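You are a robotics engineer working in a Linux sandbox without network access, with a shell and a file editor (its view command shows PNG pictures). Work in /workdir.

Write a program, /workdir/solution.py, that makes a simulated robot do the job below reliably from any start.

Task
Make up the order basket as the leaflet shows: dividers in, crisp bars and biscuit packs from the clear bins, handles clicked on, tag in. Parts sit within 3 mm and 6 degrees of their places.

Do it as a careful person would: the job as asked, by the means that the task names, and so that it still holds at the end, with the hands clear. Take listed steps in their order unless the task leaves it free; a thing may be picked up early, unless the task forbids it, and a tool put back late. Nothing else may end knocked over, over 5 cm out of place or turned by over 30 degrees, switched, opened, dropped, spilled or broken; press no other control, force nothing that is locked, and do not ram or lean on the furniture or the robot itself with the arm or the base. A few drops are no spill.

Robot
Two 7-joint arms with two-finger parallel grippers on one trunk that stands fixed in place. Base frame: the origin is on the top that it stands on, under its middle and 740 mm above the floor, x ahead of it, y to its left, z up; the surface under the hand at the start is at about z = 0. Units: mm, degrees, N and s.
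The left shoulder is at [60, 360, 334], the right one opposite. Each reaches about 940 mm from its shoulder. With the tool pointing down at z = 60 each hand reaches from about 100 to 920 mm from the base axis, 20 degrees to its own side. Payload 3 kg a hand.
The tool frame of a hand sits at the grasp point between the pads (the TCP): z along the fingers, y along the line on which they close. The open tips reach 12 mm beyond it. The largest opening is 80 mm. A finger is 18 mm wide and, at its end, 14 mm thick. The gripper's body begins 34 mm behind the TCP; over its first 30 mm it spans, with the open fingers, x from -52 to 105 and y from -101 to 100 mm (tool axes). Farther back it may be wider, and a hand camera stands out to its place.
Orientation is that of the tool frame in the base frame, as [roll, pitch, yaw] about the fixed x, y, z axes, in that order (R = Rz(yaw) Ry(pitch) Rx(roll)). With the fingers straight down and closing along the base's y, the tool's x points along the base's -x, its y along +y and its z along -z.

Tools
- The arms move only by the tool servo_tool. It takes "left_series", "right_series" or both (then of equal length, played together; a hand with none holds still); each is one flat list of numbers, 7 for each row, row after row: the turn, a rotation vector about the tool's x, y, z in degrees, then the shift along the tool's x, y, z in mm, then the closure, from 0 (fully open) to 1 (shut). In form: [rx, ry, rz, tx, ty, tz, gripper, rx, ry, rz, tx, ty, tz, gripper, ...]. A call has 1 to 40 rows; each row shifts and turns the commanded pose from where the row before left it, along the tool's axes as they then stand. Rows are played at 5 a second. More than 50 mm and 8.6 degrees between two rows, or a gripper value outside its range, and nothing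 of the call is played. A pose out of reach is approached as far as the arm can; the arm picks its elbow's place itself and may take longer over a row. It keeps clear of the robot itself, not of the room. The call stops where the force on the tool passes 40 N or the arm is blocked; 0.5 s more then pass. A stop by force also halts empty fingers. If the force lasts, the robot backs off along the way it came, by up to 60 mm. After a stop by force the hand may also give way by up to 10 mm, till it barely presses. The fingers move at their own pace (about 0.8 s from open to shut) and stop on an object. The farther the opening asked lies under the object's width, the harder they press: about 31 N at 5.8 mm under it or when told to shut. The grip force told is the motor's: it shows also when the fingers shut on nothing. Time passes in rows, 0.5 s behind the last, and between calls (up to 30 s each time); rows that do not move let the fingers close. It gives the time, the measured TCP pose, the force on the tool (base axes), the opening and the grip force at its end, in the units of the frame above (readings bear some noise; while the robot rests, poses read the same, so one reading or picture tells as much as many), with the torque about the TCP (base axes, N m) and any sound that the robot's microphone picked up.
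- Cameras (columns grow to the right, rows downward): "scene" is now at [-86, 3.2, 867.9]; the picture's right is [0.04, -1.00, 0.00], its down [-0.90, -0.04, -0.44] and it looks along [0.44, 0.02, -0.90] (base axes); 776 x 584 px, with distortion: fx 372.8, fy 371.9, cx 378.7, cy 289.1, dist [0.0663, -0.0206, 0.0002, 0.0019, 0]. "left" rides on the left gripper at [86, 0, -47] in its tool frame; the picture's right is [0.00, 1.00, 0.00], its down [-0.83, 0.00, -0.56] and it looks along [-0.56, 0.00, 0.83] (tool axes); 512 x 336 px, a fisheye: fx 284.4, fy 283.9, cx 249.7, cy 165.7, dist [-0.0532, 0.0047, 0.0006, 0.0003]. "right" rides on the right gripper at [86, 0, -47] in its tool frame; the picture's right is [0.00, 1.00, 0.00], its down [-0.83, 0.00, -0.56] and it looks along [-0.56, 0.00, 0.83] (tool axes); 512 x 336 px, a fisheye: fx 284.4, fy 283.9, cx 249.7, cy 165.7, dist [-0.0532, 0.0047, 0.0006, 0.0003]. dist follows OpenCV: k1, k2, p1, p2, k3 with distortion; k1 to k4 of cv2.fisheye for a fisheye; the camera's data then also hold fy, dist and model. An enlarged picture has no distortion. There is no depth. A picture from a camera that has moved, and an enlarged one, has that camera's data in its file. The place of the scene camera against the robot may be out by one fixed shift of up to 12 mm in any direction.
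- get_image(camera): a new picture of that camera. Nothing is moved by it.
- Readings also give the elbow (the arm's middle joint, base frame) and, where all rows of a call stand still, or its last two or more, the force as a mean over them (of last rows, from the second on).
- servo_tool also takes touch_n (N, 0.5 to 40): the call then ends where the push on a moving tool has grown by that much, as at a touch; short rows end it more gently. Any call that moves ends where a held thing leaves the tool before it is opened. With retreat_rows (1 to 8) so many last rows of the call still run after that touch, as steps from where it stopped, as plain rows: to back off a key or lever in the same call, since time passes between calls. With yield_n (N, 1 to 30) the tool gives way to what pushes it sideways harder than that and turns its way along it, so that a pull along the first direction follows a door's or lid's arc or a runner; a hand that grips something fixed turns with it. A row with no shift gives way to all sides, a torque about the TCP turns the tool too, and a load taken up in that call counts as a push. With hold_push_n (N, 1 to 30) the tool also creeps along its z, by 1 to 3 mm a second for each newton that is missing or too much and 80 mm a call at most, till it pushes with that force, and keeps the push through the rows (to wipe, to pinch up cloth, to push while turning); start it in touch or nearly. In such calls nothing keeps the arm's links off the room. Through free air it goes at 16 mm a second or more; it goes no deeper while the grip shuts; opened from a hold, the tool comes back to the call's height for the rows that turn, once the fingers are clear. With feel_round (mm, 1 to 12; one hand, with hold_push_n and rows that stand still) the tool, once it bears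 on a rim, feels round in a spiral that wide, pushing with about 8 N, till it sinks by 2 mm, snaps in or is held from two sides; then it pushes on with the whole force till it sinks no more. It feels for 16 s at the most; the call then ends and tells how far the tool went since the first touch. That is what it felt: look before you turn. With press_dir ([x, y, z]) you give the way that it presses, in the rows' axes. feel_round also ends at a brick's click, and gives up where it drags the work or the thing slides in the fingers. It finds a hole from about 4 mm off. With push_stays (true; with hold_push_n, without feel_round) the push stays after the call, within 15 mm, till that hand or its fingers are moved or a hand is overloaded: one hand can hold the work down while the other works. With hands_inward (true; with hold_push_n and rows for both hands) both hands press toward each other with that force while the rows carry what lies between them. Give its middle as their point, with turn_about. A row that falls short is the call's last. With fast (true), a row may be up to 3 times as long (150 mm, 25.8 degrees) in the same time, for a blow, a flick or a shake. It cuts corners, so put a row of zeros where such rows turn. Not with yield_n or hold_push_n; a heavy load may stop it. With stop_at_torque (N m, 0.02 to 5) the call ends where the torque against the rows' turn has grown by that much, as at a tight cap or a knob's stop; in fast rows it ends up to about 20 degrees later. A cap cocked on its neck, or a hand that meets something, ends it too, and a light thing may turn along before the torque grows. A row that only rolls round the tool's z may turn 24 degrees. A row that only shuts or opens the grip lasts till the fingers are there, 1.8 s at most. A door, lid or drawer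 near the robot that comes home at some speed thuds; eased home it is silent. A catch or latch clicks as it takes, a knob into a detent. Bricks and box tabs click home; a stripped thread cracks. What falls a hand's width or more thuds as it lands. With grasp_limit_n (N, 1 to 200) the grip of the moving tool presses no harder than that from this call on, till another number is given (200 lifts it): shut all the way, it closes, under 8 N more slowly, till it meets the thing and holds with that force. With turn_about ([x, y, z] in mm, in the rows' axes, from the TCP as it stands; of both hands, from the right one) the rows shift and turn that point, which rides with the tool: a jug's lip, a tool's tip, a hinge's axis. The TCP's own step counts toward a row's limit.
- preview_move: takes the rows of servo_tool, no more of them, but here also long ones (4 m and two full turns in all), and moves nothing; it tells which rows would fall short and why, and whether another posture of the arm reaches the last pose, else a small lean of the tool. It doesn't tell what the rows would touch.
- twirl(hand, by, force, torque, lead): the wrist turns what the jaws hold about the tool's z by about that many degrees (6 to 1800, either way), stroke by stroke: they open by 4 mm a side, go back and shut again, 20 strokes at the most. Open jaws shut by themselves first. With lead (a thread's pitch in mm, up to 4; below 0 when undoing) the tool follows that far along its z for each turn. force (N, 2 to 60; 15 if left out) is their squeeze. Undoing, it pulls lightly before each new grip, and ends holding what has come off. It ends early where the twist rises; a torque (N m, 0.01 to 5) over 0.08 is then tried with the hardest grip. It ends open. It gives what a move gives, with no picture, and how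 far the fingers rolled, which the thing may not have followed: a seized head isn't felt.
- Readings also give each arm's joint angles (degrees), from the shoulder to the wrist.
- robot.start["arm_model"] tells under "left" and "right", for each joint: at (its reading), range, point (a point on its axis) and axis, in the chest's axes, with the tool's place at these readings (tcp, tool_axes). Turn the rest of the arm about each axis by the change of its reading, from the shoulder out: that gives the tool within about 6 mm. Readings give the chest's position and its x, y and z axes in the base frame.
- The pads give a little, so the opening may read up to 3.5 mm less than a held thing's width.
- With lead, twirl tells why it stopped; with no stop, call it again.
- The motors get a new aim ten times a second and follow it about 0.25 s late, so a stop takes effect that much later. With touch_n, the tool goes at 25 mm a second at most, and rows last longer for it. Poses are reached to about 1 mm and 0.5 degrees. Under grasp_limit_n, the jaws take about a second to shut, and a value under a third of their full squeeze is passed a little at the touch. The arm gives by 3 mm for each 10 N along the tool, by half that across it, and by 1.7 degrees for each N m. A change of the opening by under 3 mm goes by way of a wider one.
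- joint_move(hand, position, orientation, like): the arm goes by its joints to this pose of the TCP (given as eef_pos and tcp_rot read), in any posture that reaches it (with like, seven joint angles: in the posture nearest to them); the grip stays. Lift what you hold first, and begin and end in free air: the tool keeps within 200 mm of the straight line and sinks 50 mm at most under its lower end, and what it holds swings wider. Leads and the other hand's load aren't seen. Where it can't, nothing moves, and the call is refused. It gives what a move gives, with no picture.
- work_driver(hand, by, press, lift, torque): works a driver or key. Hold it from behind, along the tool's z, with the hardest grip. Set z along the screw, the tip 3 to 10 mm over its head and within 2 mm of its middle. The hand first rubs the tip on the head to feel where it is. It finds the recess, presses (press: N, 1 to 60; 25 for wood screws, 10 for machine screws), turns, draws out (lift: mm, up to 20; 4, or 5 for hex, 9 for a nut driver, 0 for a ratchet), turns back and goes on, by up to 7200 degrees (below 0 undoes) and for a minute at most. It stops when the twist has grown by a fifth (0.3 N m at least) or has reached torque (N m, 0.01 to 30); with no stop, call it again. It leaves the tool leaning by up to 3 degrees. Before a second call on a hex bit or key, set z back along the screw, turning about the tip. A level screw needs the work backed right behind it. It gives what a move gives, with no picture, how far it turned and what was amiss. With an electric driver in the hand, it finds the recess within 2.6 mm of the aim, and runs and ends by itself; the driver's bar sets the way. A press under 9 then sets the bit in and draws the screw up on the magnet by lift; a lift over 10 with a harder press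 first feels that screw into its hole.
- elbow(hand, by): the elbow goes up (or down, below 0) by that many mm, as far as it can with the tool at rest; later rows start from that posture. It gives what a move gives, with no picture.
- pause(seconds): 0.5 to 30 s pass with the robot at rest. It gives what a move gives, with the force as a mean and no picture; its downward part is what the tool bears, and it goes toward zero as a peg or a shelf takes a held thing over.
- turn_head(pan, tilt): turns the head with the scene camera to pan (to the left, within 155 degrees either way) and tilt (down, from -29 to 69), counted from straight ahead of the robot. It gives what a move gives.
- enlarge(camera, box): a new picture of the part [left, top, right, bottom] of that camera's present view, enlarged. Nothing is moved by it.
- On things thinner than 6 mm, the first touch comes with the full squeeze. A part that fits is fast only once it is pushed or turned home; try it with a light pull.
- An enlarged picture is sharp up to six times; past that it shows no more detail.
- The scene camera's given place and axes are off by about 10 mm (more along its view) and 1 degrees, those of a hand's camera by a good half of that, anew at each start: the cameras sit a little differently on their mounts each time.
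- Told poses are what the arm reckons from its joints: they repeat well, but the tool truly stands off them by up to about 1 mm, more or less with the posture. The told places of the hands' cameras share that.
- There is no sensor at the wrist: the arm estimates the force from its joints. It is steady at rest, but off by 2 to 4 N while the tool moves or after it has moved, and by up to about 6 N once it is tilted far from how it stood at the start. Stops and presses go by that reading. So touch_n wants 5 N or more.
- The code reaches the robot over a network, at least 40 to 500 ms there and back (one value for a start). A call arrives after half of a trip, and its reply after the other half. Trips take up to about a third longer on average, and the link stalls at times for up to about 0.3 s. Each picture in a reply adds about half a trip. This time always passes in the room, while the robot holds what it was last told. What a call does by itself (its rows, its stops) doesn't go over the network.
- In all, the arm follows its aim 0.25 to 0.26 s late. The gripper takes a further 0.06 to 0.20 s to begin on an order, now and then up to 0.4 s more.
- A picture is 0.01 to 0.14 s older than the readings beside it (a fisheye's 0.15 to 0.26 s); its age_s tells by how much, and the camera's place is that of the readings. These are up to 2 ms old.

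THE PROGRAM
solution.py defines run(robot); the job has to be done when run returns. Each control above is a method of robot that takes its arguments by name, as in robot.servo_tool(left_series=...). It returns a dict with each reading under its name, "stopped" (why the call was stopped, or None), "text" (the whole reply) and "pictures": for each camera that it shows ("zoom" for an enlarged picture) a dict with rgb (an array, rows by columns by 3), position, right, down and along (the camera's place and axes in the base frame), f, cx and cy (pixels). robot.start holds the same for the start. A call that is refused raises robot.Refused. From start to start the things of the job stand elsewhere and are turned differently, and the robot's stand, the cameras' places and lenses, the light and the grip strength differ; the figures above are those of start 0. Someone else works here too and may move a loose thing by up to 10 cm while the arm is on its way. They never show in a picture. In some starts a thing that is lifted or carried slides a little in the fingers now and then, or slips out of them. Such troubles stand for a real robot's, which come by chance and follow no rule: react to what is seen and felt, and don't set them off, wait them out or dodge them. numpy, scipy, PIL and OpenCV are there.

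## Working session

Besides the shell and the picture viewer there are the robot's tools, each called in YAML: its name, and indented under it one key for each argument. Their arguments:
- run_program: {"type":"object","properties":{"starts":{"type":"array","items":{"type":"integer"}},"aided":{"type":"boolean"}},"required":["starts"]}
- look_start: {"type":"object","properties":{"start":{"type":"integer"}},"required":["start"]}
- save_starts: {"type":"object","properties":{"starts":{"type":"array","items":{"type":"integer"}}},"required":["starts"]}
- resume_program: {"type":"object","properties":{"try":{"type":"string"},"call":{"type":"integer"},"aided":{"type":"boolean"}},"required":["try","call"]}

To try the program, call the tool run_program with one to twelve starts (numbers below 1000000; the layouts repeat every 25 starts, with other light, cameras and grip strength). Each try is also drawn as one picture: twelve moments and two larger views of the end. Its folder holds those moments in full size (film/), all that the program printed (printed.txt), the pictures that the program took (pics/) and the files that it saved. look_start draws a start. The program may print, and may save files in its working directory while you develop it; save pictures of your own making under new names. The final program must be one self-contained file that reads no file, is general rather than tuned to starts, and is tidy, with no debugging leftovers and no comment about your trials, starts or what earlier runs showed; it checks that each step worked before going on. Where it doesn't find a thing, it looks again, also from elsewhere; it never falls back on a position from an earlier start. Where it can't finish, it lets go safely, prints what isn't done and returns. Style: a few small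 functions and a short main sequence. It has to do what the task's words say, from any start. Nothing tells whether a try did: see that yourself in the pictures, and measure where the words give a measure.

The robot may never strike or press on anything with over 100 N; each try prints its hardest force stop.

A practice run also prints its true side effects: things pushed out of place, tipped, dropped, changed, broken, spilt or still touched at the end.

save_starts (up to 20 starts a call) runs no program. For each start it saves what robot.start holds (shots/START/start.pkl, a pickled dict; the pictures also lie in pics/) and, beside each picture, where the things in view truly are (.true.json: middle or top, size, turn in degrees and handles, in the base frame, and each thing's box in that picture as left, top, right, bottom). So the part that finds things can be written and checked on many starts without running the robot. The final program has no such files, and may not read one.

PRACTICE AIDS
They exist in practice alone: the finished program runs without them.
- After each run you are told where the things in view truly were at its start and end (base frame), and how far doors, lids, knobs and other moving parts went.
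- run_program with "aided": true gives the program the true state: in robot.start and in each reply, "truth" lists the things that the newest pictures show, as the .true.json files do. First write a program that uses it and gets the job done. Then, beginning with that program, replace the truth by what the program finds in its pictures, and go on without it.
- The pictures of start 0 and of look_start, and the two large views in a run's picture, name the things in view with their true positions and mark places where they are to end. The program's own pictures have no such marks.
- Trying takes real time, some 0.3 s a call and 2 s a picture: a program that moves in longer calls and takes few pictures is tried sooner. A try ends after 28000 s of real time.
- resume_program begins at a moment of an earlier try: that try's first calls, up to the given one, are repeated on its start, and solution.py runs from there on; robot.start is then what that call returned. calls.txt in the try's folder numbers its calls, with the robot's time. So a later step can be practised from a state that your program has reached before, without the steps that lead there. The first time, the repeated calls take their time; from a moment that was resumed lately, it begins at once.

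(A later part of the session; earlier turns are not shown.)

```bash
cd /workdir && wc -l src/*.py && cat src/0_head.py src/1_things.py src/2_see.py
```

```text
   74 src/0_head.py
   79 src/1_things.py
  334 src/2_see.py
  159 src/3_arm.py
  100 src/4_move.py
  154 src/5_plan.py
  385 src/6_job.py
 1285 total
"""Makes up the pick-up order basket: dividers, crisp bars, biscuit packs, handles, tag.

Lengths are in mm and angles in degrees; poses are 4 x 4 matrices. A thing's own frame lies under
its middle, with x along its length and z up.
"""
from dataclasses import dataclass
from functools import lru_cache
from itertools import chain, product

import cv2
import numpy as np
from numpy.linalg import inv, norm
from scipy.ndimage import maximum_filter
from scipy.spatial import ConvexHull
from scipy.spatial.transform import Rotation


class Trouble(Exception):
    """A step did not work out."""


# ---------------------------------------------------------------------------------- geometry

def frame(x=0.0, y=0.0, z=0.0, yaw=0.0, pitch=0.0, roll=0.0):
    angles = np.radians([yaw, pitch, roll])
    (cy, cp, cr), (sy, sp, sr) = np.cos(angles).tolist(), np.sin(angles).tolist()
    return np.array([[cy * cp, cy * sp * sr - sy * cr, cy * sp * cr + sy * sr, x],
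                     [sy * cp, sy * sp * sr + cy * cr, sy * sp * cr - cy * sr, y],
                     [-sp, cp * sr, cp * cr, z],
                     [0, 0, 0, 1]])


def carry(pose, points):
    """The points of a frame, as seen from outside it. Both may be stacks."""
    return points @ np.swapaxes(pose[..., :3, :3], -1, -2) + pose[..., None, :3, 3]


def raised(pose, by):
    return frame(z=by) @ pose


def heading(pose):
    return np.degrees(np.arctan2(pose[1, 0], pose[0, 0]))


def gap(a, b):
    return norm(a[:3, 3] - b[:3, 3])


def turn_between(a, b):
    return Rotation.from_matrix(a[:3, :3].T @ b[:3, :3]).as_rotvec(degrees=True)


def block(pose, half, rounding=0.0):
    """An obstacle: a box about the pose's origin, grown by the rounding."""
    return np.r_[inv(pose)[:3].ravel(), half, rounding]


def floor_at(z):
    return block(frame(z=z - 500), (3000, 3000, 500))


def clearance(centres, radii, blocks):
    """The least distance, up to 50, between balls (..., n, 3) and blocks; below 0 they overlap."""
    def distances(points, blocks):
        into = blocks[:, :12].reshape(-1, 3, 4)
        out = np.abs(into[..., :3] @ points.T + into[..., 3:]) - blocks[:, 12:15, None]
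        return norm(np.maximum(out, 0), axis=1) + np.minimum(out.max(1), 0) - blocks[:, 15:]

    blocks, middles = np.array(blocks), centres.mean(-2, keepdims=True)
    span = (norm(centres - middles, axis=-1) + radii).max()
    near = blocks[distances(middles.reshape(-1, 3), blocks).min(1) < span + 50]
    least = distances(centres.reshape(-1, 3), near).min(0, initial=500).reshape(centres.shape[:-1])
    return np.minimum((least - radii).min(-1), 50)


# ------------------------------------------------------------------------ the things of the job

@dataclass
class Kind:
    count: int
    solids: list                # boxes in its own frame: (middle, half size)
    rests_at: float = 0.0       # height of its foot on the table, in a bin or in its holder
    width: float = 0.0          # between the pads
    grips: tuple = ()           # grasp points: place along its length, height and cost
    stands: bool = False        # it stands in a holder and is put into a slot


def slab(length, width, bottom, top, x=0.0, y=0.0):
    return (x, y, (bottom + top) / 2), (length / 2, width / 2, (top - bottom) / 2)


FLOOR, RIM, SOCKET_TOP, BIN_WALL = 4.0, 66.0, 78.0, 36.0
SOCKETS = list(product((-56, 56), (-81, 81)))
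PACKS = ("milk", "peach")
PACK = Kind(2, [slab(52, 47, 0, 30), slab(73, 47, 14, 16)], 2, 47, ((0, 30, 0), (0, 34, 0.8), (0, 37, 2.2)))
BAR_FOOT = 41.0                 # half the length of a bar's flat underside
BAR_GRIPS = ([(x, z, cost) for x in (-45, 45) for z, cost in ((27, 0), (30, 1))]
             + [(x, z, cost) for x in (-20, 0, 20) for z, cost in ((28, 0), (32, 0.8), (35, 2.2))])
KINDS = {
    "basket": Kind(1, [slab(372, 16, 0, RIM, y=y) for y in (-80, 80)]
                   + [slab(15, 176, 0, RIM, x=x) for x in (-178.5, 178.5)]
                   + [slab(15.2, 15.2, RIM, SOCKET_TOP, x, y) for x, y in SOCKETS]
                   + [slab(73, 11.2, RIM, SOCKET_TOP, y=81)]),
    "leaflet": Kind(1, [slab(420, 60, 0, 297, y=30)]),
    "divider": Kind(2, [slab(142, 4, 0, 56), slab(40, 4, 56, 76)], 8, 4, ((0, 62, 0), (8, 62, 1), (-8, 62, 1)), True),
    "bar": Kind(4, [slab(100, 30, 0, 28), slab(125, 30, 13, 15)], 2, 30, BAR_GRIPS),
    "milk": PACK,
    "peach": PACK,
    "handle": Kind(2, [slab(172, 10, 80, 90)] + [slab(10, 10, 0, 80, x) for x in (-81, 81)],
                   8, 10, ((16, 87, 0), (0, 87, 2)), True),
    "tag": Kind(1, [slab(66, 4, 0, 52)], 8, 4, ((6, 47, 0), (0, 47, 0.5), (12, 47, 0.5)), True),
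}

# The leaflet's steps: each part's place in the basket, whose y points to the tag's pocket.
ORDER = ([("divider", frame(x, 0, FLOOR, 90)) for x in (-79, 79)]
         + [("bar", frame(x, 0, FLOOR, 90)) for x in (-56.25, 56.25, -18.75, 18.75)]
         + [("milk", frame(-126, y, FLOOR)) for y in (34, -34)]
         + [("peach", frame(126, y, FLOOR)) for y in (34, -34)]
         + [("handle", frame(x, 0, RIM, 90)) for x in (-56, 56)]
         + [("tag", frame(0, 81, RIM))])

LEAFLET_LEAN = 27.0


@lru_cache(None)
def kind_balls(kind):
    """A thing as balls (x, y, z, radius) in its own frame."""
    found = []
    for middle, half in KINDS[kind].solids:
        radius = min(half)
        axes = [np.linspace(radius - h, h - radius, int(h / 8) + 2) for h in half]
        found += [(*np.add(middle, point), radius) for point in set(product(*axes))]
    return np.array(found)


@dataclass(eq=False)
class Thing:
    kind: str
    pose: np.ndarray
    votes: float = 0.0          # how sure the pictures are of it

    def blocks(self):
        pose = self.pose @ frame(roll=-LEAFLET_LEAN) if self.kind == "leaflet" else self.pose
        return [block(pose @ frame(*middle), half) for middle, half in KINDS[self.kind].solids] + self.holder()

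    def holder(self):
        in_holder = KINDS[self.kind].stands and abs(self.pose[2, 3] - KINDS[self.kind].rests_at) < 2.5
        return [block(self.pose @ frame(z=2), (KINDS[self.kind].solids[0][1][0] + 12, 22, 10))] if in_holder else []

    def overlaps(self, blocks):
        cores = carry(self.pose, kind_balls(self.kind)[:, :3])
        return clearance(cores[cores[:, 2] > 10], 8 if self.holder() else 0, blocks) < 0


# ------------------------------------------------------------------------------------- seeing

# Colours are (red over green, blue over green, lightness), in logarithms against the gripper's white.
# A paint has a cue, which is about 1 higher on it than around it, and its least and greatest colour.
PAINTS = {name: np.array(rows, np.float32) for name, rows in {
    "white": [(-4, 7, 7), (-0.08, -0.08, -0.4), (0.08, 0.12, 9)],
    "dark": [(0, 0, -7), (-9, -9, -9), (9, 9, 9)],
    "black": [(0, 0, -4), (-0.1, -0.1, -9), (0.1, 0.1, -0.55)],
    "slate": [(-5, 5, -3), (-0.13, -0.02, -1.1), (0.04, 0.15, -0.1)],
    "yellow": [(-2, -4, 0), (-0.02, -1.2, -0.6), (0.16, -0.3, 9)],
    "red": [(3, 1, 0), (0.5, -0.25, -9), (9, 0.1, 9)],
    "orange": [(3, -3, 0), (0.15, -1.2, -9), (0.5, -0.25, 9)],
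    "teal": [(-4, 2, -1), (-9, -0.25, -9), (0.02, 0.1, 0.05)],
    "pink": [(4, 5, 0), (0.15, 0.06, -9), (0.6, 0.4, 9)],
    "bluish": [(-9, 10, 1), (-0.14, 0.01, -0.6), (0.03, 0.18, 9)],
    "cream": [(0, -9, 3), (-0.08, -0.13, -0.5), (0.15, 0.1, 9)],
}.items()}
CAMERA = frame(86, 0, -47, pitch=-34.2) @ frame(yaw=90)      # in the tool's frame; z along the view
CELL = 4


def level(length, width, z, x=0.0, y=0.0):
    """The corners of a level rectangle."""
    return np.array(list(product((x - length / 2, x + length / 2), (y - width / 2, y + width / 2), (z - 0.1, z))))


def plate(length, bottom, top):
    return np.vstack([level(length, 4, bottom), level(length, 4, top)])


def pillow(length, top_length, width, height, bevel):
    """A sealed wrapper: a body that runs out into flat ends."""
    return np.vstack([level(length, width, height / 2), level(top_length, width - 2 * bevel, height),
                      level(top_length, width, height - bevel), level(top_length, width, bevel)])


def bow():
    """The handle: a round tube on two square feet."""
    rings = [(side * (63 + (18 + 5 * np.cos(a)) * np.cos(t)), 5 * np.sin(a), 67 + (18 + 5 * np.cos(a)) * np.sin(t))
             for side, t, a in product((-1, 1), np.linspace(0, np.pi / 2, 7), np.linspace(-np.pi / 2, np.pi / 2, 5))]
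    return np.vstack([rings, level(170, 8, 0.1), level(172, 4, 12), level(162, 10, 12)])


def figure(x, up, length, width, slant):
    """A drawing on the leaflet."""
    return carry(frame(roll=90 - LEAFLET_LEAN) @ frame(x, up, yaw=slant), level(length, width, 0))


# What each kind looks like: convex bodies and their paints.
LABEL = [(level(27.5, 41, 30), "cream"), (level(11, 34, 30, x=4.3), "dark")]
LOOKS = {
    "basket": [(level(372, 176, RIM), "white"), (level(342, 144, RIM), "dark"),
               (level(73.2, 11.2, SOCKET_TOP, y=81), "white"), (level(66.6, 4.6, 76, y=81), "dark")]
    + [(level(8.6, 8.6, 75.5, *at), "dark") for at in SOCKETS],
    "leaflet": [(figure(0, 148.5, 420, 297, 0), "white"), (figure(152, 62, 91, 43, 0), "dark"),
                (figure(48, 68, 78, 39, -16), "dark"), (figure(50, 195, 57, 40, -13), "orange")]
    + [(figure(x, up, 78, 38, -15), "dark") for x, up in ((-151, 188), (-50, 188), (150, 188), (-152, 44))],
    "handle": [(bow(), "red")],
    "bar": [(pillow(125, 84, 29.2, 28, 4.5), "orange"), (level(60, 20.7, 26.8), "teal")],
    "peach": [(pillow(70, 29, 46, 30, 2), "pink")] + LABEL,
    "milk": [(pillow(70, 29, 46, 30, 2), "bluish")] + LABEL,
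    "tag": [(plate(66, 0, 52), "yellow")],
    "divider": [(plate(142, 0, 56), "slate"), (plate(40, 56, 76), "slate")],
    "pads": [(np.array(list(product((-9, 9), (side * 41, side * 49), (-4.5, 10.2)))), "black") for side in (-1, 1)],
}


@lru_cache(None)
def edges(kind):
    """Points along the bodies' edges, as (n, 7, 3): place, step to the next, both faces' normals, paint."""
    found = []
    for corners, paint in LOOKS[kind]:
        hull = ConvexHull(corners)
        for face, corner in product(range(len(hull.simplices)), range(3)):
            other = hull.neighbors[face, corner]
            normals = hull.equations[[face, other], :3]
            a, b = corners[np.delete(hull.simplices[face], corner)]
            if face < other and normals[0] @ normals[1] < 0.9999 and norm(b - a) > 0.5:
                count = int(np.clip(norm(b - a) / 4, 2, 40))
                found += [(a + (b - a) * (i + 0.5) / count, (b - a) / count, *normals, *PAINTS[paint])
                          for i in range(count)]
    x, y, z = np.array(found)[:, 0].T
    covered = {"pads": abs(y) < 44, "handle": (abs(x) < 76) & (z < 20), "divider": (abs(x) < 19.9) & (abs(z - 56) < 0.2),
               "basket": (z < 70) & ((abs(abs(x) - 56) < 14) | (abs(x) < 56) & (y > 0))}
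    return np.array(found)[~covered.get(kind, z < -1)]


def contour(kind, eye):
    """The edge points on the outline as seen from the eye: places, steps, outward directions, paints."""
    places, steps, first, second = edges(kind).swapaxes(0, 1)[:4]
    sight = places - eye
    outward = np.cross(sight, steps)
    outward *= (np.sign((outward * (first + second)).sum(1)) / (norm(outward, axis=1) + 1e-9))[:, None]
    on = (first * sight).sum(1) * (second * sight).sum(1) < 0
    return places[on], steps[on], outward[on], edges(kind)[on, 4:]


def likeness(colours, paints):
    """1 for colours within the paints' range, falling to 0 outside it."""
    beyond = np.maximum(paints[..., 1, :] - colours, colours - paints[..., 2, :]) * np.float32([12, 12, 5])
    return np.clip(1 - np.maximum(np.maximum(beyond[..., 0], beyond[..., 1]), beyond[..., 2]), 0, 1)


def hidden(eye, points, blocks):
    """Which points lie behind a block."""
    blocks = np.array(blocks)
    into, half = blocks[:, :12].reshape(-1, 3, 4), blocks[:, 12:15, None] + blocks[:, 15:, None]
    origin = (into @ [*eye, 1])[..., None]
    sight = into[..., :3] @ (points - eye).T + 1e-9
    a, b = (-half - origin) / sight, (half - origin) / sight
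    enters, leaves = np.minimum(a, b).max(1), np.maximum(a, b).min(1)
    return ((enters < leaves) & (enters > 0) & (enters < 1 - 6 / norm(points - eye, axis=1))).any(0)


class View:
    """A hand camera's picture, with the poses of the camera and the tool."""

    def __init__(self, picture, fix, tool, opening):
        self.lens, self.told = picture, tool @ CAMERA
        self.told[:3, :3] = Rotation.from_matrix(np.c_[picture["right"], picture["down"], picture["along"]]).as_matrix()
        self.tool = self.told @ inv(CAMERA)
        self.hand = [block(tool @ frame(z=-60), (21, 105, 26))] + [
            block(tool @ frame(0, side * (opening / 2 + out), z), half, 1.5)
            for side in (-1, 1) for out, z, half in ((8, 0, (10, 7, 12)), (20, -22, (11, 14, 16)))]
        self.correct(fix)
        rgb = cv2.GaussianBlur(picture["rgb"].astype(np.float32), (0, 0), 0.7)
        gripper = rgb[-len(rgb) // 5:].reshape(-1, 3)
        white = np.median(gripper[gripper.min(1) >= np.percentile(gripper.min(1), 70)], axis=0)
        self.image = np.log(rgb / (white + 1) + 0.2) @ np.float32([[1, 0, 1 / 3], [-1, -1, 1 / 3], [0, 1, 1 / 3]])

    def correct(self, fix):
        """Sets the camera's pose: the told one, moved by the fix."""
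        self.pose = self.told @ fix
        self.corner, self.plans = np.array([-200, self.pose[1, 3] - 640]), {}

    def pixels(self, pose, points):
        """Where the points of a frame at this pose in the camera's frame show in the picture."""
        x, y, z = carry(pose, points).T
        lens, out = self.lens, np.hypot(x, y) + 1e-9
        angle = np.minimum(np.arctan2(out, z), 1.5)
        scale = angle * np.polyval([*lens["dist"][::-1], 1], angle ** 2) / out
        return np.c_[lens["cx"] + lens["f"] * x * scale, lens["cy"] + lens["fy"] * y * scale]

    def colours(self, pixels):
        return cv2.remap(self.image, pixels.astype(np.float32), None, cv2.INTER_LINEAR, borderValue=(np.nan,) * 3)

    def plan(self, z):
        """The picture laid on the level plane at this height, in cells along x and y from the corner."""
        if z not in self.plans:
            knots = self.corner + (np.indices((68, 80)).reshape(2, -1).T * 4 + 1.5) * CELL
            pixels = self.pixels(inv(self.pose) @ frame(z=z), np.pad(knots, ((0, 0), (0, 1))))
            self.plans[z] = self.colours(cv2.resize(pixels.reshape(68, 80, 2), None, fx=4, fy=4))
        return self.plans[z]


@dataclass
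class Sighting:
    pose: np.ndarray
    shown: float        # the share of the outline that is in view
    support: float      # the share of that on which the picture has a fitting edge
    firmness: float     # the same for its sides or for its ends, whichever is less
    matches: tuple


def match(view, kind, pose, reach, blocks):
    """Looks for the picture's edges within reach (mm) of the outline of a thing at this pose."""
    seen = inv(view.pose) @ pose
    places, steps, outward, paints = contour(kind, inv(seen)[:3, 3])
    at = view.pixels(seen, places)
    along, out = view.pixels(seen, places + steps) - at, view.pixels(seen, places + outward) - at
    weights = np.minimum(norm(along, axis=1) / 3, 1)
    along /= norm(along, axis=1, keepdims=True) + 1e-9
    normals = along[:, ::-1] * [1, -1]
    normals *= np.sign((normals * out).sum(1, keepdims=True))
    reaches = np.clip(reach * norm(out, axis=1, keepdims=True), 1.3, 30)
    span = int(reaches.max() + 1)
    lines = at[:, None] + np.arange(-span - 2, span + 3)[:, None] * normals[:, None]
    colours = sum(view.colours(lines + shift * along[:, None]) for shift in (-1, 0, 1)) / 3
    contrast = ((colours[:, :-2] - colours[:, 2:]) * paints[:, :1]).sum(2)
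    before, here, after = contrast[:, :-2], contrast[:, 1:-1], contrast[:, 2:]
    peaks = (here >= before) & (here > after) & (here > 0.12)
    offsets = np.arange(-span, span + 1) + (after - before) / np.where(peaks, 4 * here - 2 * (before + after), np.inf)
    strength = np.tanh(here * 2) * likeness(colours[:, :-4], paints[:, None])
    merit = np.where(peaks & (np.abs(offsets) < reaches), strength * np.exp(-0.5 * (offsets / reaches) ** 2), 0)
    shown = np.isfinite(here[:, span])
    if kind != "pads":
        shown &= ~hidden(view.pose[:3, 3], carry(pose, places), blocks + view.hand)
    found = np.flatnonzero(shown & (merit.max(1) > 0))
    best = found, merit.argmax(1)[found]
    matches = (places[found], normals[found], at[found] + offsets[best][:, None] * normals[found],
               weights[found] * strength[best])
    fitting, ends = np.minimum(strength[best] * 2, 1), np.abs(steps[:, 0]) < norm(steps, axis=1) / 2
    support, *parts = [(some[found] @ fitting) / (some[shown].sum() + 1)
                       for some in (weights, weights * ends, weights * ~ends)]
    return Sighting(pose, weights[shown].sum() / weights.sum(), support, min(parts), matches)


def misses(view, seen, matches):
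    places, normals, pixels, _ = matches
    return ((view.pixels(seen, places) - pixels) * normals).sum(1)


def adjust(misses_at, weights, change, doubt, scale):
    """The change that best removes the misses, but for those far over the scale; doubt is how large it may be."""
    stiffness = np.diag(1 / np.square(doubt))
    for _ in range(3):
        now = misses_at(change)
        slopes = np.array([misses_at(change + step) - now for step in np.eye(len(change)) / 100]) * 100
        pulls = slopes * weights / (1 + (now / scale) ** 2)
        change = change - np.linalg.solve(pulls @ slopes.T + stiffness, pulls @ now + stiffness @ change)
    return change


def align(view, kind, pose, doubt, blocks, reaches=(7, 4, 2.5, 1.5)):
    """Fits a thing's outline to the picture. doubt is for x, y, z, yaw, pitch and roll in its own frame."""
    change, seen = np.zeros(6), inv(view.pose) @ pose
    for reach in reaches:
        matches = match(view, kind, pose @ frame(*change), reach, blocks).matches
        change = adjust(lambda c: misses(view, seen @ frame(*c), matches), matches[3], change, doubt,
                        0.4 + reach / 4)
    return match(view, kind, pose @ frame(*change), 1.5, blocks)


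@lru_cache(None)
def pattern(kind):
    """Pairs of points just inside and just outside a thing's outline, with their paints."""
    lean = LEAFLET_LEAN if kind == "leaflet" else 0 if KINDS[kind].stands else 90
    places, steps, outward, paints = contour(kind, (frame(roll=-lean) @ [300, -1e6, 400, 1])[:3])
    marks = np.cumsum(norm(steps, axis=1) * (places[:, 2] > 14))
    pick = np.searchsorted(marks, np.linspace(1, marks[-1] - 1, int(np.clip(marks[-1] / 14, 20, 70))))
    margin = (8 if kind in ("basket", "leaflet") else 4.5) * outward[pick]
    return places[pick] - margin, places[pick] + margin, paints[pick]


def suspects(view, kind):
    """The poses on the table at which the picture is most like a thing of this kind."""
    (inner, outer, paints), z = pattern(kind), KINDS[kind].rests_at
    step = min(np.degrees(1.4 * norm(outer[0] - inner[0]) / 2 / norm(inner[:, :2], axis=1).max()), 12)
    yaws = np.arange(*{"leaflet": (-120, -60), "milk": (-180, 180)}.get(kind, (-180, 0)), step)
    border, maps = 72, {}

    def shifted(point, paint):
        key = round((point[2] + z) / 6) * 6, paint.tobytes()
        if key not in maps:
            layers = np.float32([view.plan(key[0]) @ paint[0], likeness(view.plan(key[0]), paint)])
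            maps[key] = np.pad(layers, ((0, 0), (border, border), (border, border)), constant_values=np.nan)
        row, column = np.round(point[:2] / CELL).astype(int) + border
        return maps[key][:, row:row - 2 * border, column:column - 2 * border]

    scores = np.zeros((len(yaws), *view.plan(0).shape[:2]), np.float32)
    for score, yaw in zip(scores, yaws):
        for a, b, paint in zip(carry(frame(yaw=yaw), inner), carry(frame(yaw=yaw), outer), paints):
            (cue, like), around = shifted(a, paint), shifted(b, paint)[0]
            score += cv2.patchNaNs(np.clip(cue - around, -1, 1) * like, 0)
    best = scores.max(0) / len(paints)
    tops = np.argwhere((best == maximum_filter(best, 7)) & (best > 0.2))
    tops = sorted(tops, key=lambda top: -best[tuple(top)])[:KINDS[kind].count + 3]
    return [frame(*view.corner + top * CELL, z, yaws[scores[:, top[0], top[1]].argmax()]) for top in tops]


RESTING = (10, 10, 1.5, 5, 0.3, 0.3)
ROUGHLY = (10, 10, 10, 5, 1, 1)


def sight(view, thing, blocks, doubt=RESTING, **options):
    """Aligns a thing with the picture; a pack's print may lie either way round."""
    sightings = []
    for flip in (0, 180) if thing.kind in PACKS else (0,):
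        sightings.append(align(view, thing.kind, thing.pose @ frame(yaw=flip), doubt, blocks + thing.holder(), **options))
        sightings[-1].pose = sightings[-1].pose @ frame(yaw=flip)
    return max(sightings, key=lambda seen: seen.support)


def sight_near(view, thing, blocks, doubt, moves):
    """The best sighting of a thing that may have made one of these moves, or None."""
    sightings = [sight(view, Thing(thing.kind, thing.pose @ move), blocks, doubt) for move in [frame(), *moves]]
    best = max(sightings, key=lambda seen: seen.support + seen.firmness)
    return best if best.support > 0.4 and best.firmness > 0.3 and best.shown > 0.4 else None


def upright(pose, z):
    return frame(*pose[:2, 3], z, heading(pose))


def weigh(views, thing, blocks):
    """The thing as the views have it, with their votes for or against it."""
    votes, best = 0.0, (0, thing.pose)
    for view in views:
        if match(view, thing.kind, thing.pose, 1, blocks + thing.holder()).shown > 0.3:
            seen = sight(view, thing, blocks)
            weight = seen.shown ** 2 * min(1, 450 / gap(view.pose, thing.pose)) ** 2
            support = seen.support if gap(seen.pose, thing.pose) < 15 else 0
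            votes += weight * (max(support, 0.35) - 0.55)
            best = max(best, (weight * (support - 0.55), seen.pose), key=lambda entry: entry[0])
    return Thing(thing.kind, upright(best[1], KINDS[thing.kind].rests_at), votes)


def find(views, kind, blocks, doubt=RESTING):
    """The things of a kind that the views show, the surest first; none of them lies in a block."""
    sightings = [sight(view, Thing(kind, pose @ frame(yaw=flip)), blocks, doubt, reaches=(10, 6, 3.5, 2))
                 for view in views for pose in suspects(view, kind) for flip in (0, 180)[:1 + (kind == "basket")]]
    poses = []
    for seen in sorted(sightings, key=lambda seen: -seen.support * seen.shown ** 0.5):
        known = any(gap(seen.pose, pose) < 10 and norm(turn_between(seen.pose, pose)) < 10 for pose in poses)
        if seen.support > 0.55 and seen.shown > 0.35 and not known:
            poses.append(seen.pose)
    found = []
    for thing in sorted((weigh(views, Thing(kind, pose), blocks) for pose in poses), key=lambda thing: -thing.votes):
        if thing.votes > 0.04 and not thing.overlaps(blocks + [b for other in found for b in other.blocks()]):
            found.append(thing)
    return found


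def calibrate(views, basket):
    """How a camera truly sits against its told place, by the basket and the open pads; None if they do not tell."""
    def misses_at(change):
        fix, placed = frame(*change[:6]), basket @ frame(*change[6:8], 0, change[8])
        return np.concatenate([misses(view, inv(view.told @ fix) @ (view.tool if kind == "pads" else placed), matches)
                               for view, kind, matches in marks])

    change, marks = np.zeros(9), []
    for kind, reaches in (("basket", (20, 14, 9, 6, 4, 2.5, 1.5)), ("pads", (7, 4, 2.5, 1.5))):
        for view in views:
            view.correct(frame(*change[:6]))
            seen = align(view, kind, view.tool if kind == "pads" else basket, ROUGHLY, [], reaches)
            marks += [(view, kind, seen.matches)] * bool(seen.support > 0.62 and seen.shown > 0.5)
        if len(marks) < 3:
            return None
        for scale in (30, 3, 0.7):
            change = adjust(misses_at, np.concatenate([matches[3] for *_, matches in marks]), change,
                            (8, 8, 8, 1, 1, 1, 30, 30, 10), scale)
    return frame(*change[:6]) if np.median(np.abs(misses_at(change))) < 0.6 else None
```

```bash
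cd /workdir && cat src/3_arm.py src/4_move.py
```

```text
# --------------------------------------------------------------------------------------- arms

DOWN = frame(roll=180)
FULL_OPENING = 80.0
MAST = [block(frame(z=55), (0, 0, 55), 58), block(frame(-55, 0, 480, pitch=-7), (0, 0, 420), 40)]
COLUMNS = {side: [block(frame(60, y, 167), (0, 0, 167), 68), block(frame(60, y, 334), (0, 0, 0), 112),
                  block(frame(15, y, 10), (85, 60, 10), 35)] for side, y in (("left", 360), ("right", -360))}
FIXED = MAST + [floor_at(0)] + COLUMNS["left"] + COLUMNS["right"]
TRAVEL_HEIGHT = 200.0


def balls(radius, xs, ys, zs):
    return [(*centre, radius) for centre in product(xs, ys, zs)]


PALM = np.array(balls(10, (-8, 8), np.linspace(-91, 91, 24), (-44,))
                + balls(21, (0,), np.linspace(-81, 81, 10), (-64, -92))
                + balls(32, (0,), (-50, 0, 50), (-92,)) + balls(20, (0,), (-80, 72), (-130,))
                + balls(6, (-46, -36), (-11, 0, 11), (-49, -63, -77))
                + balls(19, (91,), (0,), (-65,)) + balls(10, (45,), (0,), (-84,))
                + balls(10, (62,), (0,), (-77,)) + balls(48, (0,), (0,), (-135, -165)))


@lru_cache(None)
def hand_balls(opening):
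    """The hand as balls (x, y, z, radius) in the tool's frame."""
    section = [(out, z) for z, outs in ((7.5, (4.5, 10)), (1.5, (4.5, 12)), (-4.5, (5, 14)), (-10.5, (9, 16)),
                                        (-17, (13, 19)), (-23, (15, 21)), (-29, (15, 22))) for out in outs]
    fingers = [(x, side * (opening / 2 + out), z, 4.5) for side, x, (out, z) in product((-1, 1), (-5, 5), section)]
    return np.vstack([PALM, fingers])


def load_balls(kind, in_hand):
    """A held part as balls in the tool's frame."""
    found = kind_balls(kind)
    return np.c_[carry(in_hand, found[:, :3]), found[:, 3]]


def hand_clearance(poses, shape, blocks):
    return clearance(carry(np.asarray(poses), shape[:, :3]), shape[:, 3], blocks)


class Linkage:
    """An arm's kinematics, and the search for postures and for ways between them."""

    LINK_RADII = np.array([70, 75, 85, 70, 65, 65, 72, 60, 58])

    def __init__(self, start, side):
        model = start["arm_model"][side]
        self.zero = np.array(model["at"])
        self.low, self.high = np.array(model["range"]).T
        self.points = np.array(model["point"]) + start["chest position"]
        self.axes = np.array(model["axis"]) / norm(model["axis"], axis=1)[:, None]
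        self.twists = np.zeros((7, 1, 4, 4))
        self.twists[:, 0, :3, :3] = np.cross(np.eye(3), self.axes[:, None])
        self.twists[:, 0, :3, 3] = np.cross(self.points, self.axes)
        self.tool = told_pose(start, side)
        self.column = COLUMNS[side]
        other_y = -self.points[0, 1]
        self.others = MAST + [floor_at(0), block(frame(60, other_y, 520), (0, 0, 190), 115),
                              block(frame(60, other_y, 200), (0, 0, 140), 160)]
        self.easy = np.array([0, 0, 0, 120, 0, 50, -20.0])
        spread = np.random.default_rng(0).uniform(-1, 1, (30, 7))
        self.seeds = self.easy + spread * [110, 40, 110, 45, 160, 60, 150]

    def chain(self, q):
        """For postures (n, 7): a point on each joint's axis, the axes and the tool's pose."""
        angles = np.radians(q - self.zero).T[..., None, None]
        moved = np.eye(4) + np.sin(angles) * self.twists + (1 - np.cos(angles)) * (self.twists @ self.twists)
        for joint in range(1, 7):
            moved[joint] = moved[joint - 1] @ moved[joint]
        points = np.einsum("jnab,jb->nja", moved[..., :3, :3], self.points) + moved[..., :3, 3].swapaxes(0, 1)
        return points, np.einsum("jnab,jb->nja", moved[..., :3, :3], self.axes), moved[6] @ self.tool

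    def links(self, q):
        """Balls along the arm from the shoulder to the wrist, and the tool's pose."""
        points, _, tool = self.chain(q)
        shoulder, elbow, wrist = points[:, 1], points[:, 3], points[:, 4]
        flange = tool[:, :3, 3] - 207 * tool[:, :3, 2]
        along = [shoulder + t * (points[:, 2] - shoulder) for t in (0.45, 0.8)]
        along += [elbow + t * (wrist - elbow) for t in (0, 0.28, 0.55, 0.8, 1)]
        return np.stack(along + [flange, flange - 45 * tool[:, :3, 2]], 1), tool

    def room_left(self, q, shape, blocks):
        """How far the arm with this hand keeps from the blocks and from its own column."""
        centres, tool = self.links(q)
        return np.minimum.reduce([
            clearance(centres, self.LINK_RADII, blocks + self.others),
            clearance(centres[:, 5:], self.LINK_RADII[5:], self.column) + 15,
            hand_clearance(tool, shape, blocks + self.others + self.column)])

    def solve(self, q, pose, steps, ease):
        """Postures near q that reach the pose, eased away from the joints' limits, and their miss."""
        for step in range(steps):
            points, axes, tool = self.chain(q)
            miss = np.c_[(pose[:3, 3] - tool[:, :3, 3]) / 250,
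                         Rotation.from_matrix(pose[:3, :3] @ tool[:, :3, :3].swapaxes(1, 2)).as_rotvec()]
            jac = np.concatenate([np.cross(axes, tool[:, None, :3, 3] - points) / 250, axes], 2)
            weight = np.clip(np.minimum(q - self.low, self.high - q) / 10, 0.1, 1)[:, :, None]
            back = weight * jac @ inv(jac.swapaxes(1, 2) @ (weight * jac) + 3e-4 * np.eye(6))
            wish = (np.exp((self.low - q) / 10) - np.exp((q - self.high) / 10)
                    + (self.easy - q) * [6, 0, 6, 0, 6, 0, 1] / 1e4) * ease * (step < steps - 4)
            miss_left = miss - np.einsum("nji,nj->ni", jac, wish)
            change = np.degrees(wish + np.einsum("nji,ni->nj", back, miss_left))
            change /= np.maximum(1, np.abs(change).max(1) / 25)[:, None]
            q = np.clip(q + change, self.low, self.high)
        return q, norm(miss, axis=1) * 250

    def posture(self, poses, blocks, now):
        """The best posture at the last of a row of poses that the arm can follow, with its cost."""
        flanges = np.array([pose[:3, 3] - 207 * pose[:3, 2] for pose in poses])
        if norm(flanges - self.points[0], axis=1).max() > 795:
            return None
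        q, cost = np.vstack([now, self.seeds]), 0.0
        for index, pose in enumerate(poses):
            before = q
            q, miss = self.solve(q, pose, 9 if index else 32, 0.15 if index else 0.5)
            margin = np.minimum(q - self.low, self.high - q).min(1)
            cost = np.maximum(cost, np.maximum(0, 12 - margin) / 4 + np.maximum(0, 50 - q[:, 3]) / 15)
            good = (miss < 1.5) & (margin > 2.5) & (q[:, 5] < 125) & (q[:, 3] > 32)
            good &= (np.abs(q - before).max(1) < 40) | (index == 0)
            if good.any():
                good &= self.room_left(q, PALM[-2:], blocks) > 8
            q, cost = q[good], cost[good]
            if not len(q):
                return None
        cost += np.abs(q - self.easy) @ [0.5, 0, 2, 0, 4, 0, 0.5] / 400
        best = np.argmin(cost + np.abs(q - now).max(1) / 200)
        return q[best], cost[best]

    def route(self, start, goal, shape, blocks):
        """Postures that lead from start to goal in clear straight moves of the joints."""
        def room(*stops):
            line = [np.linspace(a, b, 4 + int(np.abs(b - a).max() / 5)) for a, b in zip(stops, stops[1:])]
            return self.room_left(np.vstack(line), shape, blocks).min()

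        def lifted(q, by):
            return self.solve(q[None], raised(self.chain(q[None])[2][0], by), 15, 0.2)[0][0]

        at_start, at_goal = self.room_left(np.array([start, goal]), shape, blocks)
        need = max(min(30, at_start - 4, at_goal - 4), min(at_start - 1, 0))
        ways = [[]] + [[lifted((start + goal) / 2, by)] for by in (80, 160, 260)]
        ways += [[lifted(start, by), lifted(goal, by)] for by in (80, 180)]
        rng = np.random.default_rng(0)
        for spread in np.linspace(5, 40, 120):
            shift = rng.normal(0, spread, 7) - [0, spread / 2, 0, spread, 0, 0, 0]
            ways.append([np.clip(start + t * (goal - start) + shift, self.low + 6, self.high - 6)
                         for t in (0.2, 0.8)])
        for way in ways:
            if room(start, *way, goal) > need:
                return way + [goal]
        raise Trouble("no clear way for the arm")


def told_pose(reading, side):
    roll, pitch, yaw = reading[side + "_tcp_rot"]
    return frame(*reading[side + "_eef_pos"], yaw, pitch, roll)


LOOKOUTS = [np.array([swing, 0, 0, 100, 0, 112, 0.0]) for swing in (60, 15, -35, -90)]
PARKED = LOOKOUTS[-1]


class Arm:
    """One arm: its latest readings, what it holds and its moves."""

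    def __init__(self, robot, side):
        self.robot, self.side = robot, side
        self.linkage = Linkage(robot.start, side)
        self.aim = told_pose(robot.start, side)
        self.asked_opening = FULL_OPENING
        self.held, self.in_hand, self.hold = None, None, None
        self.camera_fix = np.eye(4)
        self.note(robot.start)

    def note(self, reply):
        """Takes over the readings of a reply, and tells whether the move went to its end."""
        self.pose = told_pose(reply, self.side)
        self.joints = np.array(reply[self.side + "_joint angles"])
        self.opening = reply[self.side + "_opening"]
        self.force = np.array(reply[self.side + "_wrist_force"])
        self.reply = reply
        arrived = not reply["stopped"] and gap(self.pose, self.aim) < 5
        if not arrived:
            self.aim = self.pose
        return arrived

    def play(self, rows, **options):
        closure = 1 - self.asked_opening / FULL_OPENING
        series = [float(value) for row in rows for value in (*row, closure)]
        return self.note(self.robot.servo_tool(**{self.side + "_series": series}, **options))

    def move(self, *poses, speed=150, **options):
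        """Goes in straight lines through the poses; False if it was stopped on the way."""
        rows = []
        for pose in poses:
            turn, shift = turn_between(self.aim, pose), pose[:3, 3] - self.aim[:3, 3]
            count = int(max(norm(shift), 5 * norm(turn)) / speed * 5) + 1
            for index in range(count):
                axes = self.aim[:3, :3] @ Rotation.from_rotvec(turn * index / count, degrees=True).as_matrix()
                rows.append([*turn / count, *shift @ axes / count])
            self.aim = pose
        return self.play(rows, **options)

    def go(self, *poses, **options):
        if not self.move(*poses, **options):
            raise Trouble("the arm was stopped: %s" % (self.reply["stopped"] or "out of reach"))

    def grip(self, opening, **options):
        self.asked_opening = min(opening, FULL_OPENING)
        self.play([np.zeros(6)], **options)

    def shape(self):
        hand = hand_balls(self.opening)
        return np.vstack([hand, load_balls(self.held.kind, self.in_hand)]) if self.held else hand

    def blocks(self):
        centres, tool = self.linkage.links(self.joints[None])
        hand = block(tool[0] @ frame(25, 0, -80), (80, 100, 95), 25)
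        return [hand] + [block(frame(*centre), (0, 0, 0), radius + 25)
                         for centre, radius in zip(centres[0], Linkage.LINK_RADII)]

    def travel(self, posture, blocks, pose=None):
        """Goes by the joints to a posture, well above the things on the table."""
        stops = [self.joints] + self.linkage.route(self.joints, posture, self.shape(), blocks + [floor_at(150)])
        steps = np.vstack([np.linspace(a, b, int(np.abs(b - a)[:6].max() / 65) + 2)[1:]
                           for a, b in zip(stops, stops[1:])])
        poses = list(self.linkage.chain(steps)[2])
        poses[-1] = poses[-1] if pose is None else pose
        for step, self.aim in zip(steps, poses):
            angles = Rotation.from_matrix(self.aim[:3, :3]).as_euler("xyz", degrees=True)
            try:
                reply = self.robot.joint_move(hand=self.side, position=self.aim[:3, 3].tolist(),
                                              orientation=angles.tolist(), like=step.tolist())
            except self.robot.Refused as refusal:
                self.aim = self.pose
                raise Trouble("the move was refused: %s" % refusal)
            if not self.note(reply):
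                raise Trouble("the arm was stopped: %s" % reply["stopped"])

    def park(self, blocks):
        if np.abs(self.joints - PARKED).max() > 15:
            self.travel(PARKED, blocks)

    def look(self):
        picture = self.robot.get_image(camera=self.side)["pictures"][self.side]
        return View(picture, self.camera_fix, self.pose, self.opening)

    def look_at(self, point, turn, distance, blocks):
        """A view of a point from above, or None; turn swings the hand round it, from the shoulder's side."""
        back = np.degrees(np.arctan2(*(self.linkage.points[0] - point)[1::-1]))
        for slant in (-14, -34, 0, -44):
            pose = frame(*point, back + turn) @ DOWN @ frame(pitch=slant) @ frame(z=-distance, yaw=90) @ inv(CAMERA)
            found = self.linkage.posture([pose], blocks, self.joints)
            if found and found[1] < 2 and self.linkage.room_left(found[0][None], self.shape(), blocks) > 20:
                self.travel(found[0], blocks, pose)
                return self.look()
```

```bash
cd /workdir && cat src/5_plan.py
```

```text
# ----------------------------------------------------------------------------------- planning

@dataclass(eq=False)
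class Hold:
    """How a part sits in the fingers."""
    grip: np.ndarray            # the tool in the part's frame, before it is pitched
    pitch: float
    width: float
    cost: float

    def tool(self, skew=0.0, roll=0.0):
        return self.grip @ frame(yaw=skew, roll=roll) @ frame(pitch=self.pitch)


@dataclass(eq=False)
class Way:
    """A way of the hand down and up again: its poses from the lowest one to the hover."""
    poses: list
    opening: float
    cost: float


@dataclass
class Plan:
    arm: Arm
    grasp: tuple                # the thing, its hold, and the flip, skew and roll of the hand at the pick
    way: Way
    cost: float


def holds(kind):
    grips = [(frame(x, 0, z), KINDS[kind].width, cost) for x, z, cost in KINDS[kind].grips]
    if kind in PACKS:
        grips.append((frame(z=23, yaw=90), 73, 2.5))
    return [Hold(grip @ DOWN, pitch, width, cost + abs(pitch) / 15 + (pitch < 0))
            for grip, width, cost in grips for pitch in (0, 15, 30, 45, -15, -30)]


def between(poses, count):
    """The first pose and as many more on each straight piece of a way that does not turn."""
    return [poses[0]] + [a + (b - a) * t / count for a, b in zip(poses, poses[1:]) for t in range(1, count + 1)]


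def way_up(pose, opening, rise, hanging, blocks, margin=2.0):
    """The way straight up by the rise, then back along the tool till what hangs below can travel."""
    clear = raised(pose, rise)
    poses = [pose, clear, clear @ frame(z=max(TRAVEL_HEIGHT + hanging - clear[2, 3], 20) / clear[2, 2])]
    shape = hand_balls(opening)
    if hand_clearance(pose, shape, blocks + FIXED) > margin:
        room = hand_clearance(between(poses, 4), shape, blocks + FIXED).min()
        if room > margin:
            return Way(poses, opening, max(0, 7 - room) / 3)


def way_to_pick(thing, hold, flip, skew, roll, blocks):
    across = np.radians(abs(skew))
    opening = round(min(FULL_OPENING, hold.width / np.cos(across) + 18 * np.tan(across) + 10 + abs(roll) / 3))
    low = thing.pose @ frame(yaw=flip) @ hold.tool(skew, roll)
    way = way_up(low, opening, 35, hold.grip[2, 3], blocks)
    if way and hand_clearance(low, PALM, [floor_at(BIN_WALL)]) < 2:
        way.cost += 4
    return way


def way_to_put(kind, tool, width, place, blocks):
    """The way to bring a part as deep into its place as there is room for the tool, given in its frame.

    Plates and handles go all the way in. The fingers do not fit beside bars and packs, so these are
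    let go just above their places, a bar with its far end dipped into its lane.
    """
    opening, near = min(FULL_OPENING, width + 8), np.copysign(1, tool[0, 3])
    stages = product(range(0, 31 if kind == "bar" else 1, 6), range(0, 1 if KINDS[kind].stands else 66, 2))
    stages = sorted((fall + 0.6 * tilt, tilt, fall) for tilt, fall in stages)
    lows = [place @ frame(-near * BAR_FOOT, 0, fall, pitch=-near * tilt) @ frame(near * BAR_FOOT) @ tool
            for _, tilt, fall in stages]
    for index in np.flatnonzero(hand_clearance(lows, hand_balls(opening), blocks) > 2)[:12]:
        (sinking, _, fall), low = stages[index], lows[index]
        foot = place[2, 3] + fall
        way = way_up(low, opening, max(15, SOCKET_TOP + 15 - foot), low[2, 3] - foot, blocks)
        if way:
            way.cost = sinking / (4 if kind == "bar" else 12) + way.cost * KINDS[kind].stands
            return way


def alike(a, b):
    return gap(a, b) < 15 and norm(turn_between(a, b)) < 12


def plan_carry(arms, things, place, obstacles, shunned):
    """The best arm, thing, hold and ways to bring one of these like things to the place, or None.

    obstacles(thing) gives the blocks of everything else; arms maps each arm to the cost of using it;
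    shunned are poses of the tool at which picks have failed.
    """
    kind, blocks = things[0].kind, {thing: obstacles(thing) for thing in things}
    postures, picks, best = {}, {}, None

    def strain(arm, way, thing):
        if (arm, way) not in postures:
            postures[arm, way] = arm.linkage.posture(between(way.poses, 2), blocks[thing], arm.joints)
        return postures[arm, way][1] if postures[arm, way] else np.inf

    options = []
    for hold, turn in product(holds(kind), (0, 180)):
        put = way_to_put(kind, hold.tool(), hold.width, place @ frame(yaw=turn), blocks[things[0]])
        skews = (0, 15, -15, 30, -30) if not KINDS[kind].stands and hold.width < 70 else (0,)
        rolls = (0,) if KINDS[kind].stands else (0, 10, -10, 20, -20)
        flips = (turn,) if kind == "tag" else (0, 180)
        options += [(hold.cost + put.cost + abs(skew) / 8 + abs(roll) / 4, put, (thing, hold, flip, skew, roll))
                    for thing, flip, skew, roll in product(things, flips, skews, rolls) if put]
    for cost, put, grasp in sorted(options, key=lambda option: option[0]):
        thing, hold = grasp[:2]
        if best and (cost > best.cost - 0.8 or len(postures) > 300):
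            break
        if grasp not in picks:
            picks[grasp] = way_to_pick(*grasp, blocks[thing])
        for arm, total in arms.items() if picks[grasp] else ():
            low = picks[grasp].poses[0]
            total += cost + picks[grasp].cost + 3 * sum(alike(low, pose) for pose in shunned)
            for way in (put, picks[grasp]):
                total += strain(arm, way, thing) if total < (best.cost if best else np.inf) else 0
            if total < (best.cost if best else np.inf):
                best = Plan(arm, grasp, picks[grasp], total)
    return best


def best_way(arms, ways, blocks):
    """Of ways, each with a tag, the cheapest that an arm can follow: (arm, way, tag)."""
    best, least = None, np.inf
    for way, tag in sorted((entry for entry in ways if entry[0]), key=lambda entry: entry[0].cost):
        for arm, cost in arms.items():
            if cost + way.cost < least - 0.3:
                found = arm.linkage.posture(between(way.poses, 2), blocks, arm.joints)
                if found and cost + way.cost + found[1] < least:
                    best, least = (arm, way, tag), cost + way.cost + found[1]
    if not best:
        raise Trouble("the hand finds no way to the place")
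    return best


def ways_to_draw(thing, place, blocks, shunned):
    """Ways to set the shut fingertips on a part in the basket, each with the tool's pose on the part."""
    top = 2 * KINDS[thing.kind].solids[0][0][2]
    spots = product((0, 17, -17, 34, -34) if thing.kind == "bar" else (0, 7, -7), (0, 4, -4, 8, -8))
    for (along, aside), yaw, pitch in product(spots, range(0, 360, 30), (0, 10, 20, 30, 40)):
        tool = frame(along, aside, top, yaw) @ DOWN @ frame(pitch=pitch) @ frame(9 * bool(pitch), 0, -12)
        rooms = hand_clearance([thing.pose @ tool, place @ tool], hand_balls(0), blocks)
        way = rooms.min() > 1 and way_up(thing.pose @ tool, 0, 25, top, blocks, margin=1)
        if way:
            way.cost += (pitch / 15 + abs(aside) / 8 + max(0, 7 - rooms[1]) / 5 - gap(way.poses[0], place @ tool) / 3
                         + 2 * sum(alike(way.poses[0], pose) for pose in shunned))
            yield way, tool
```

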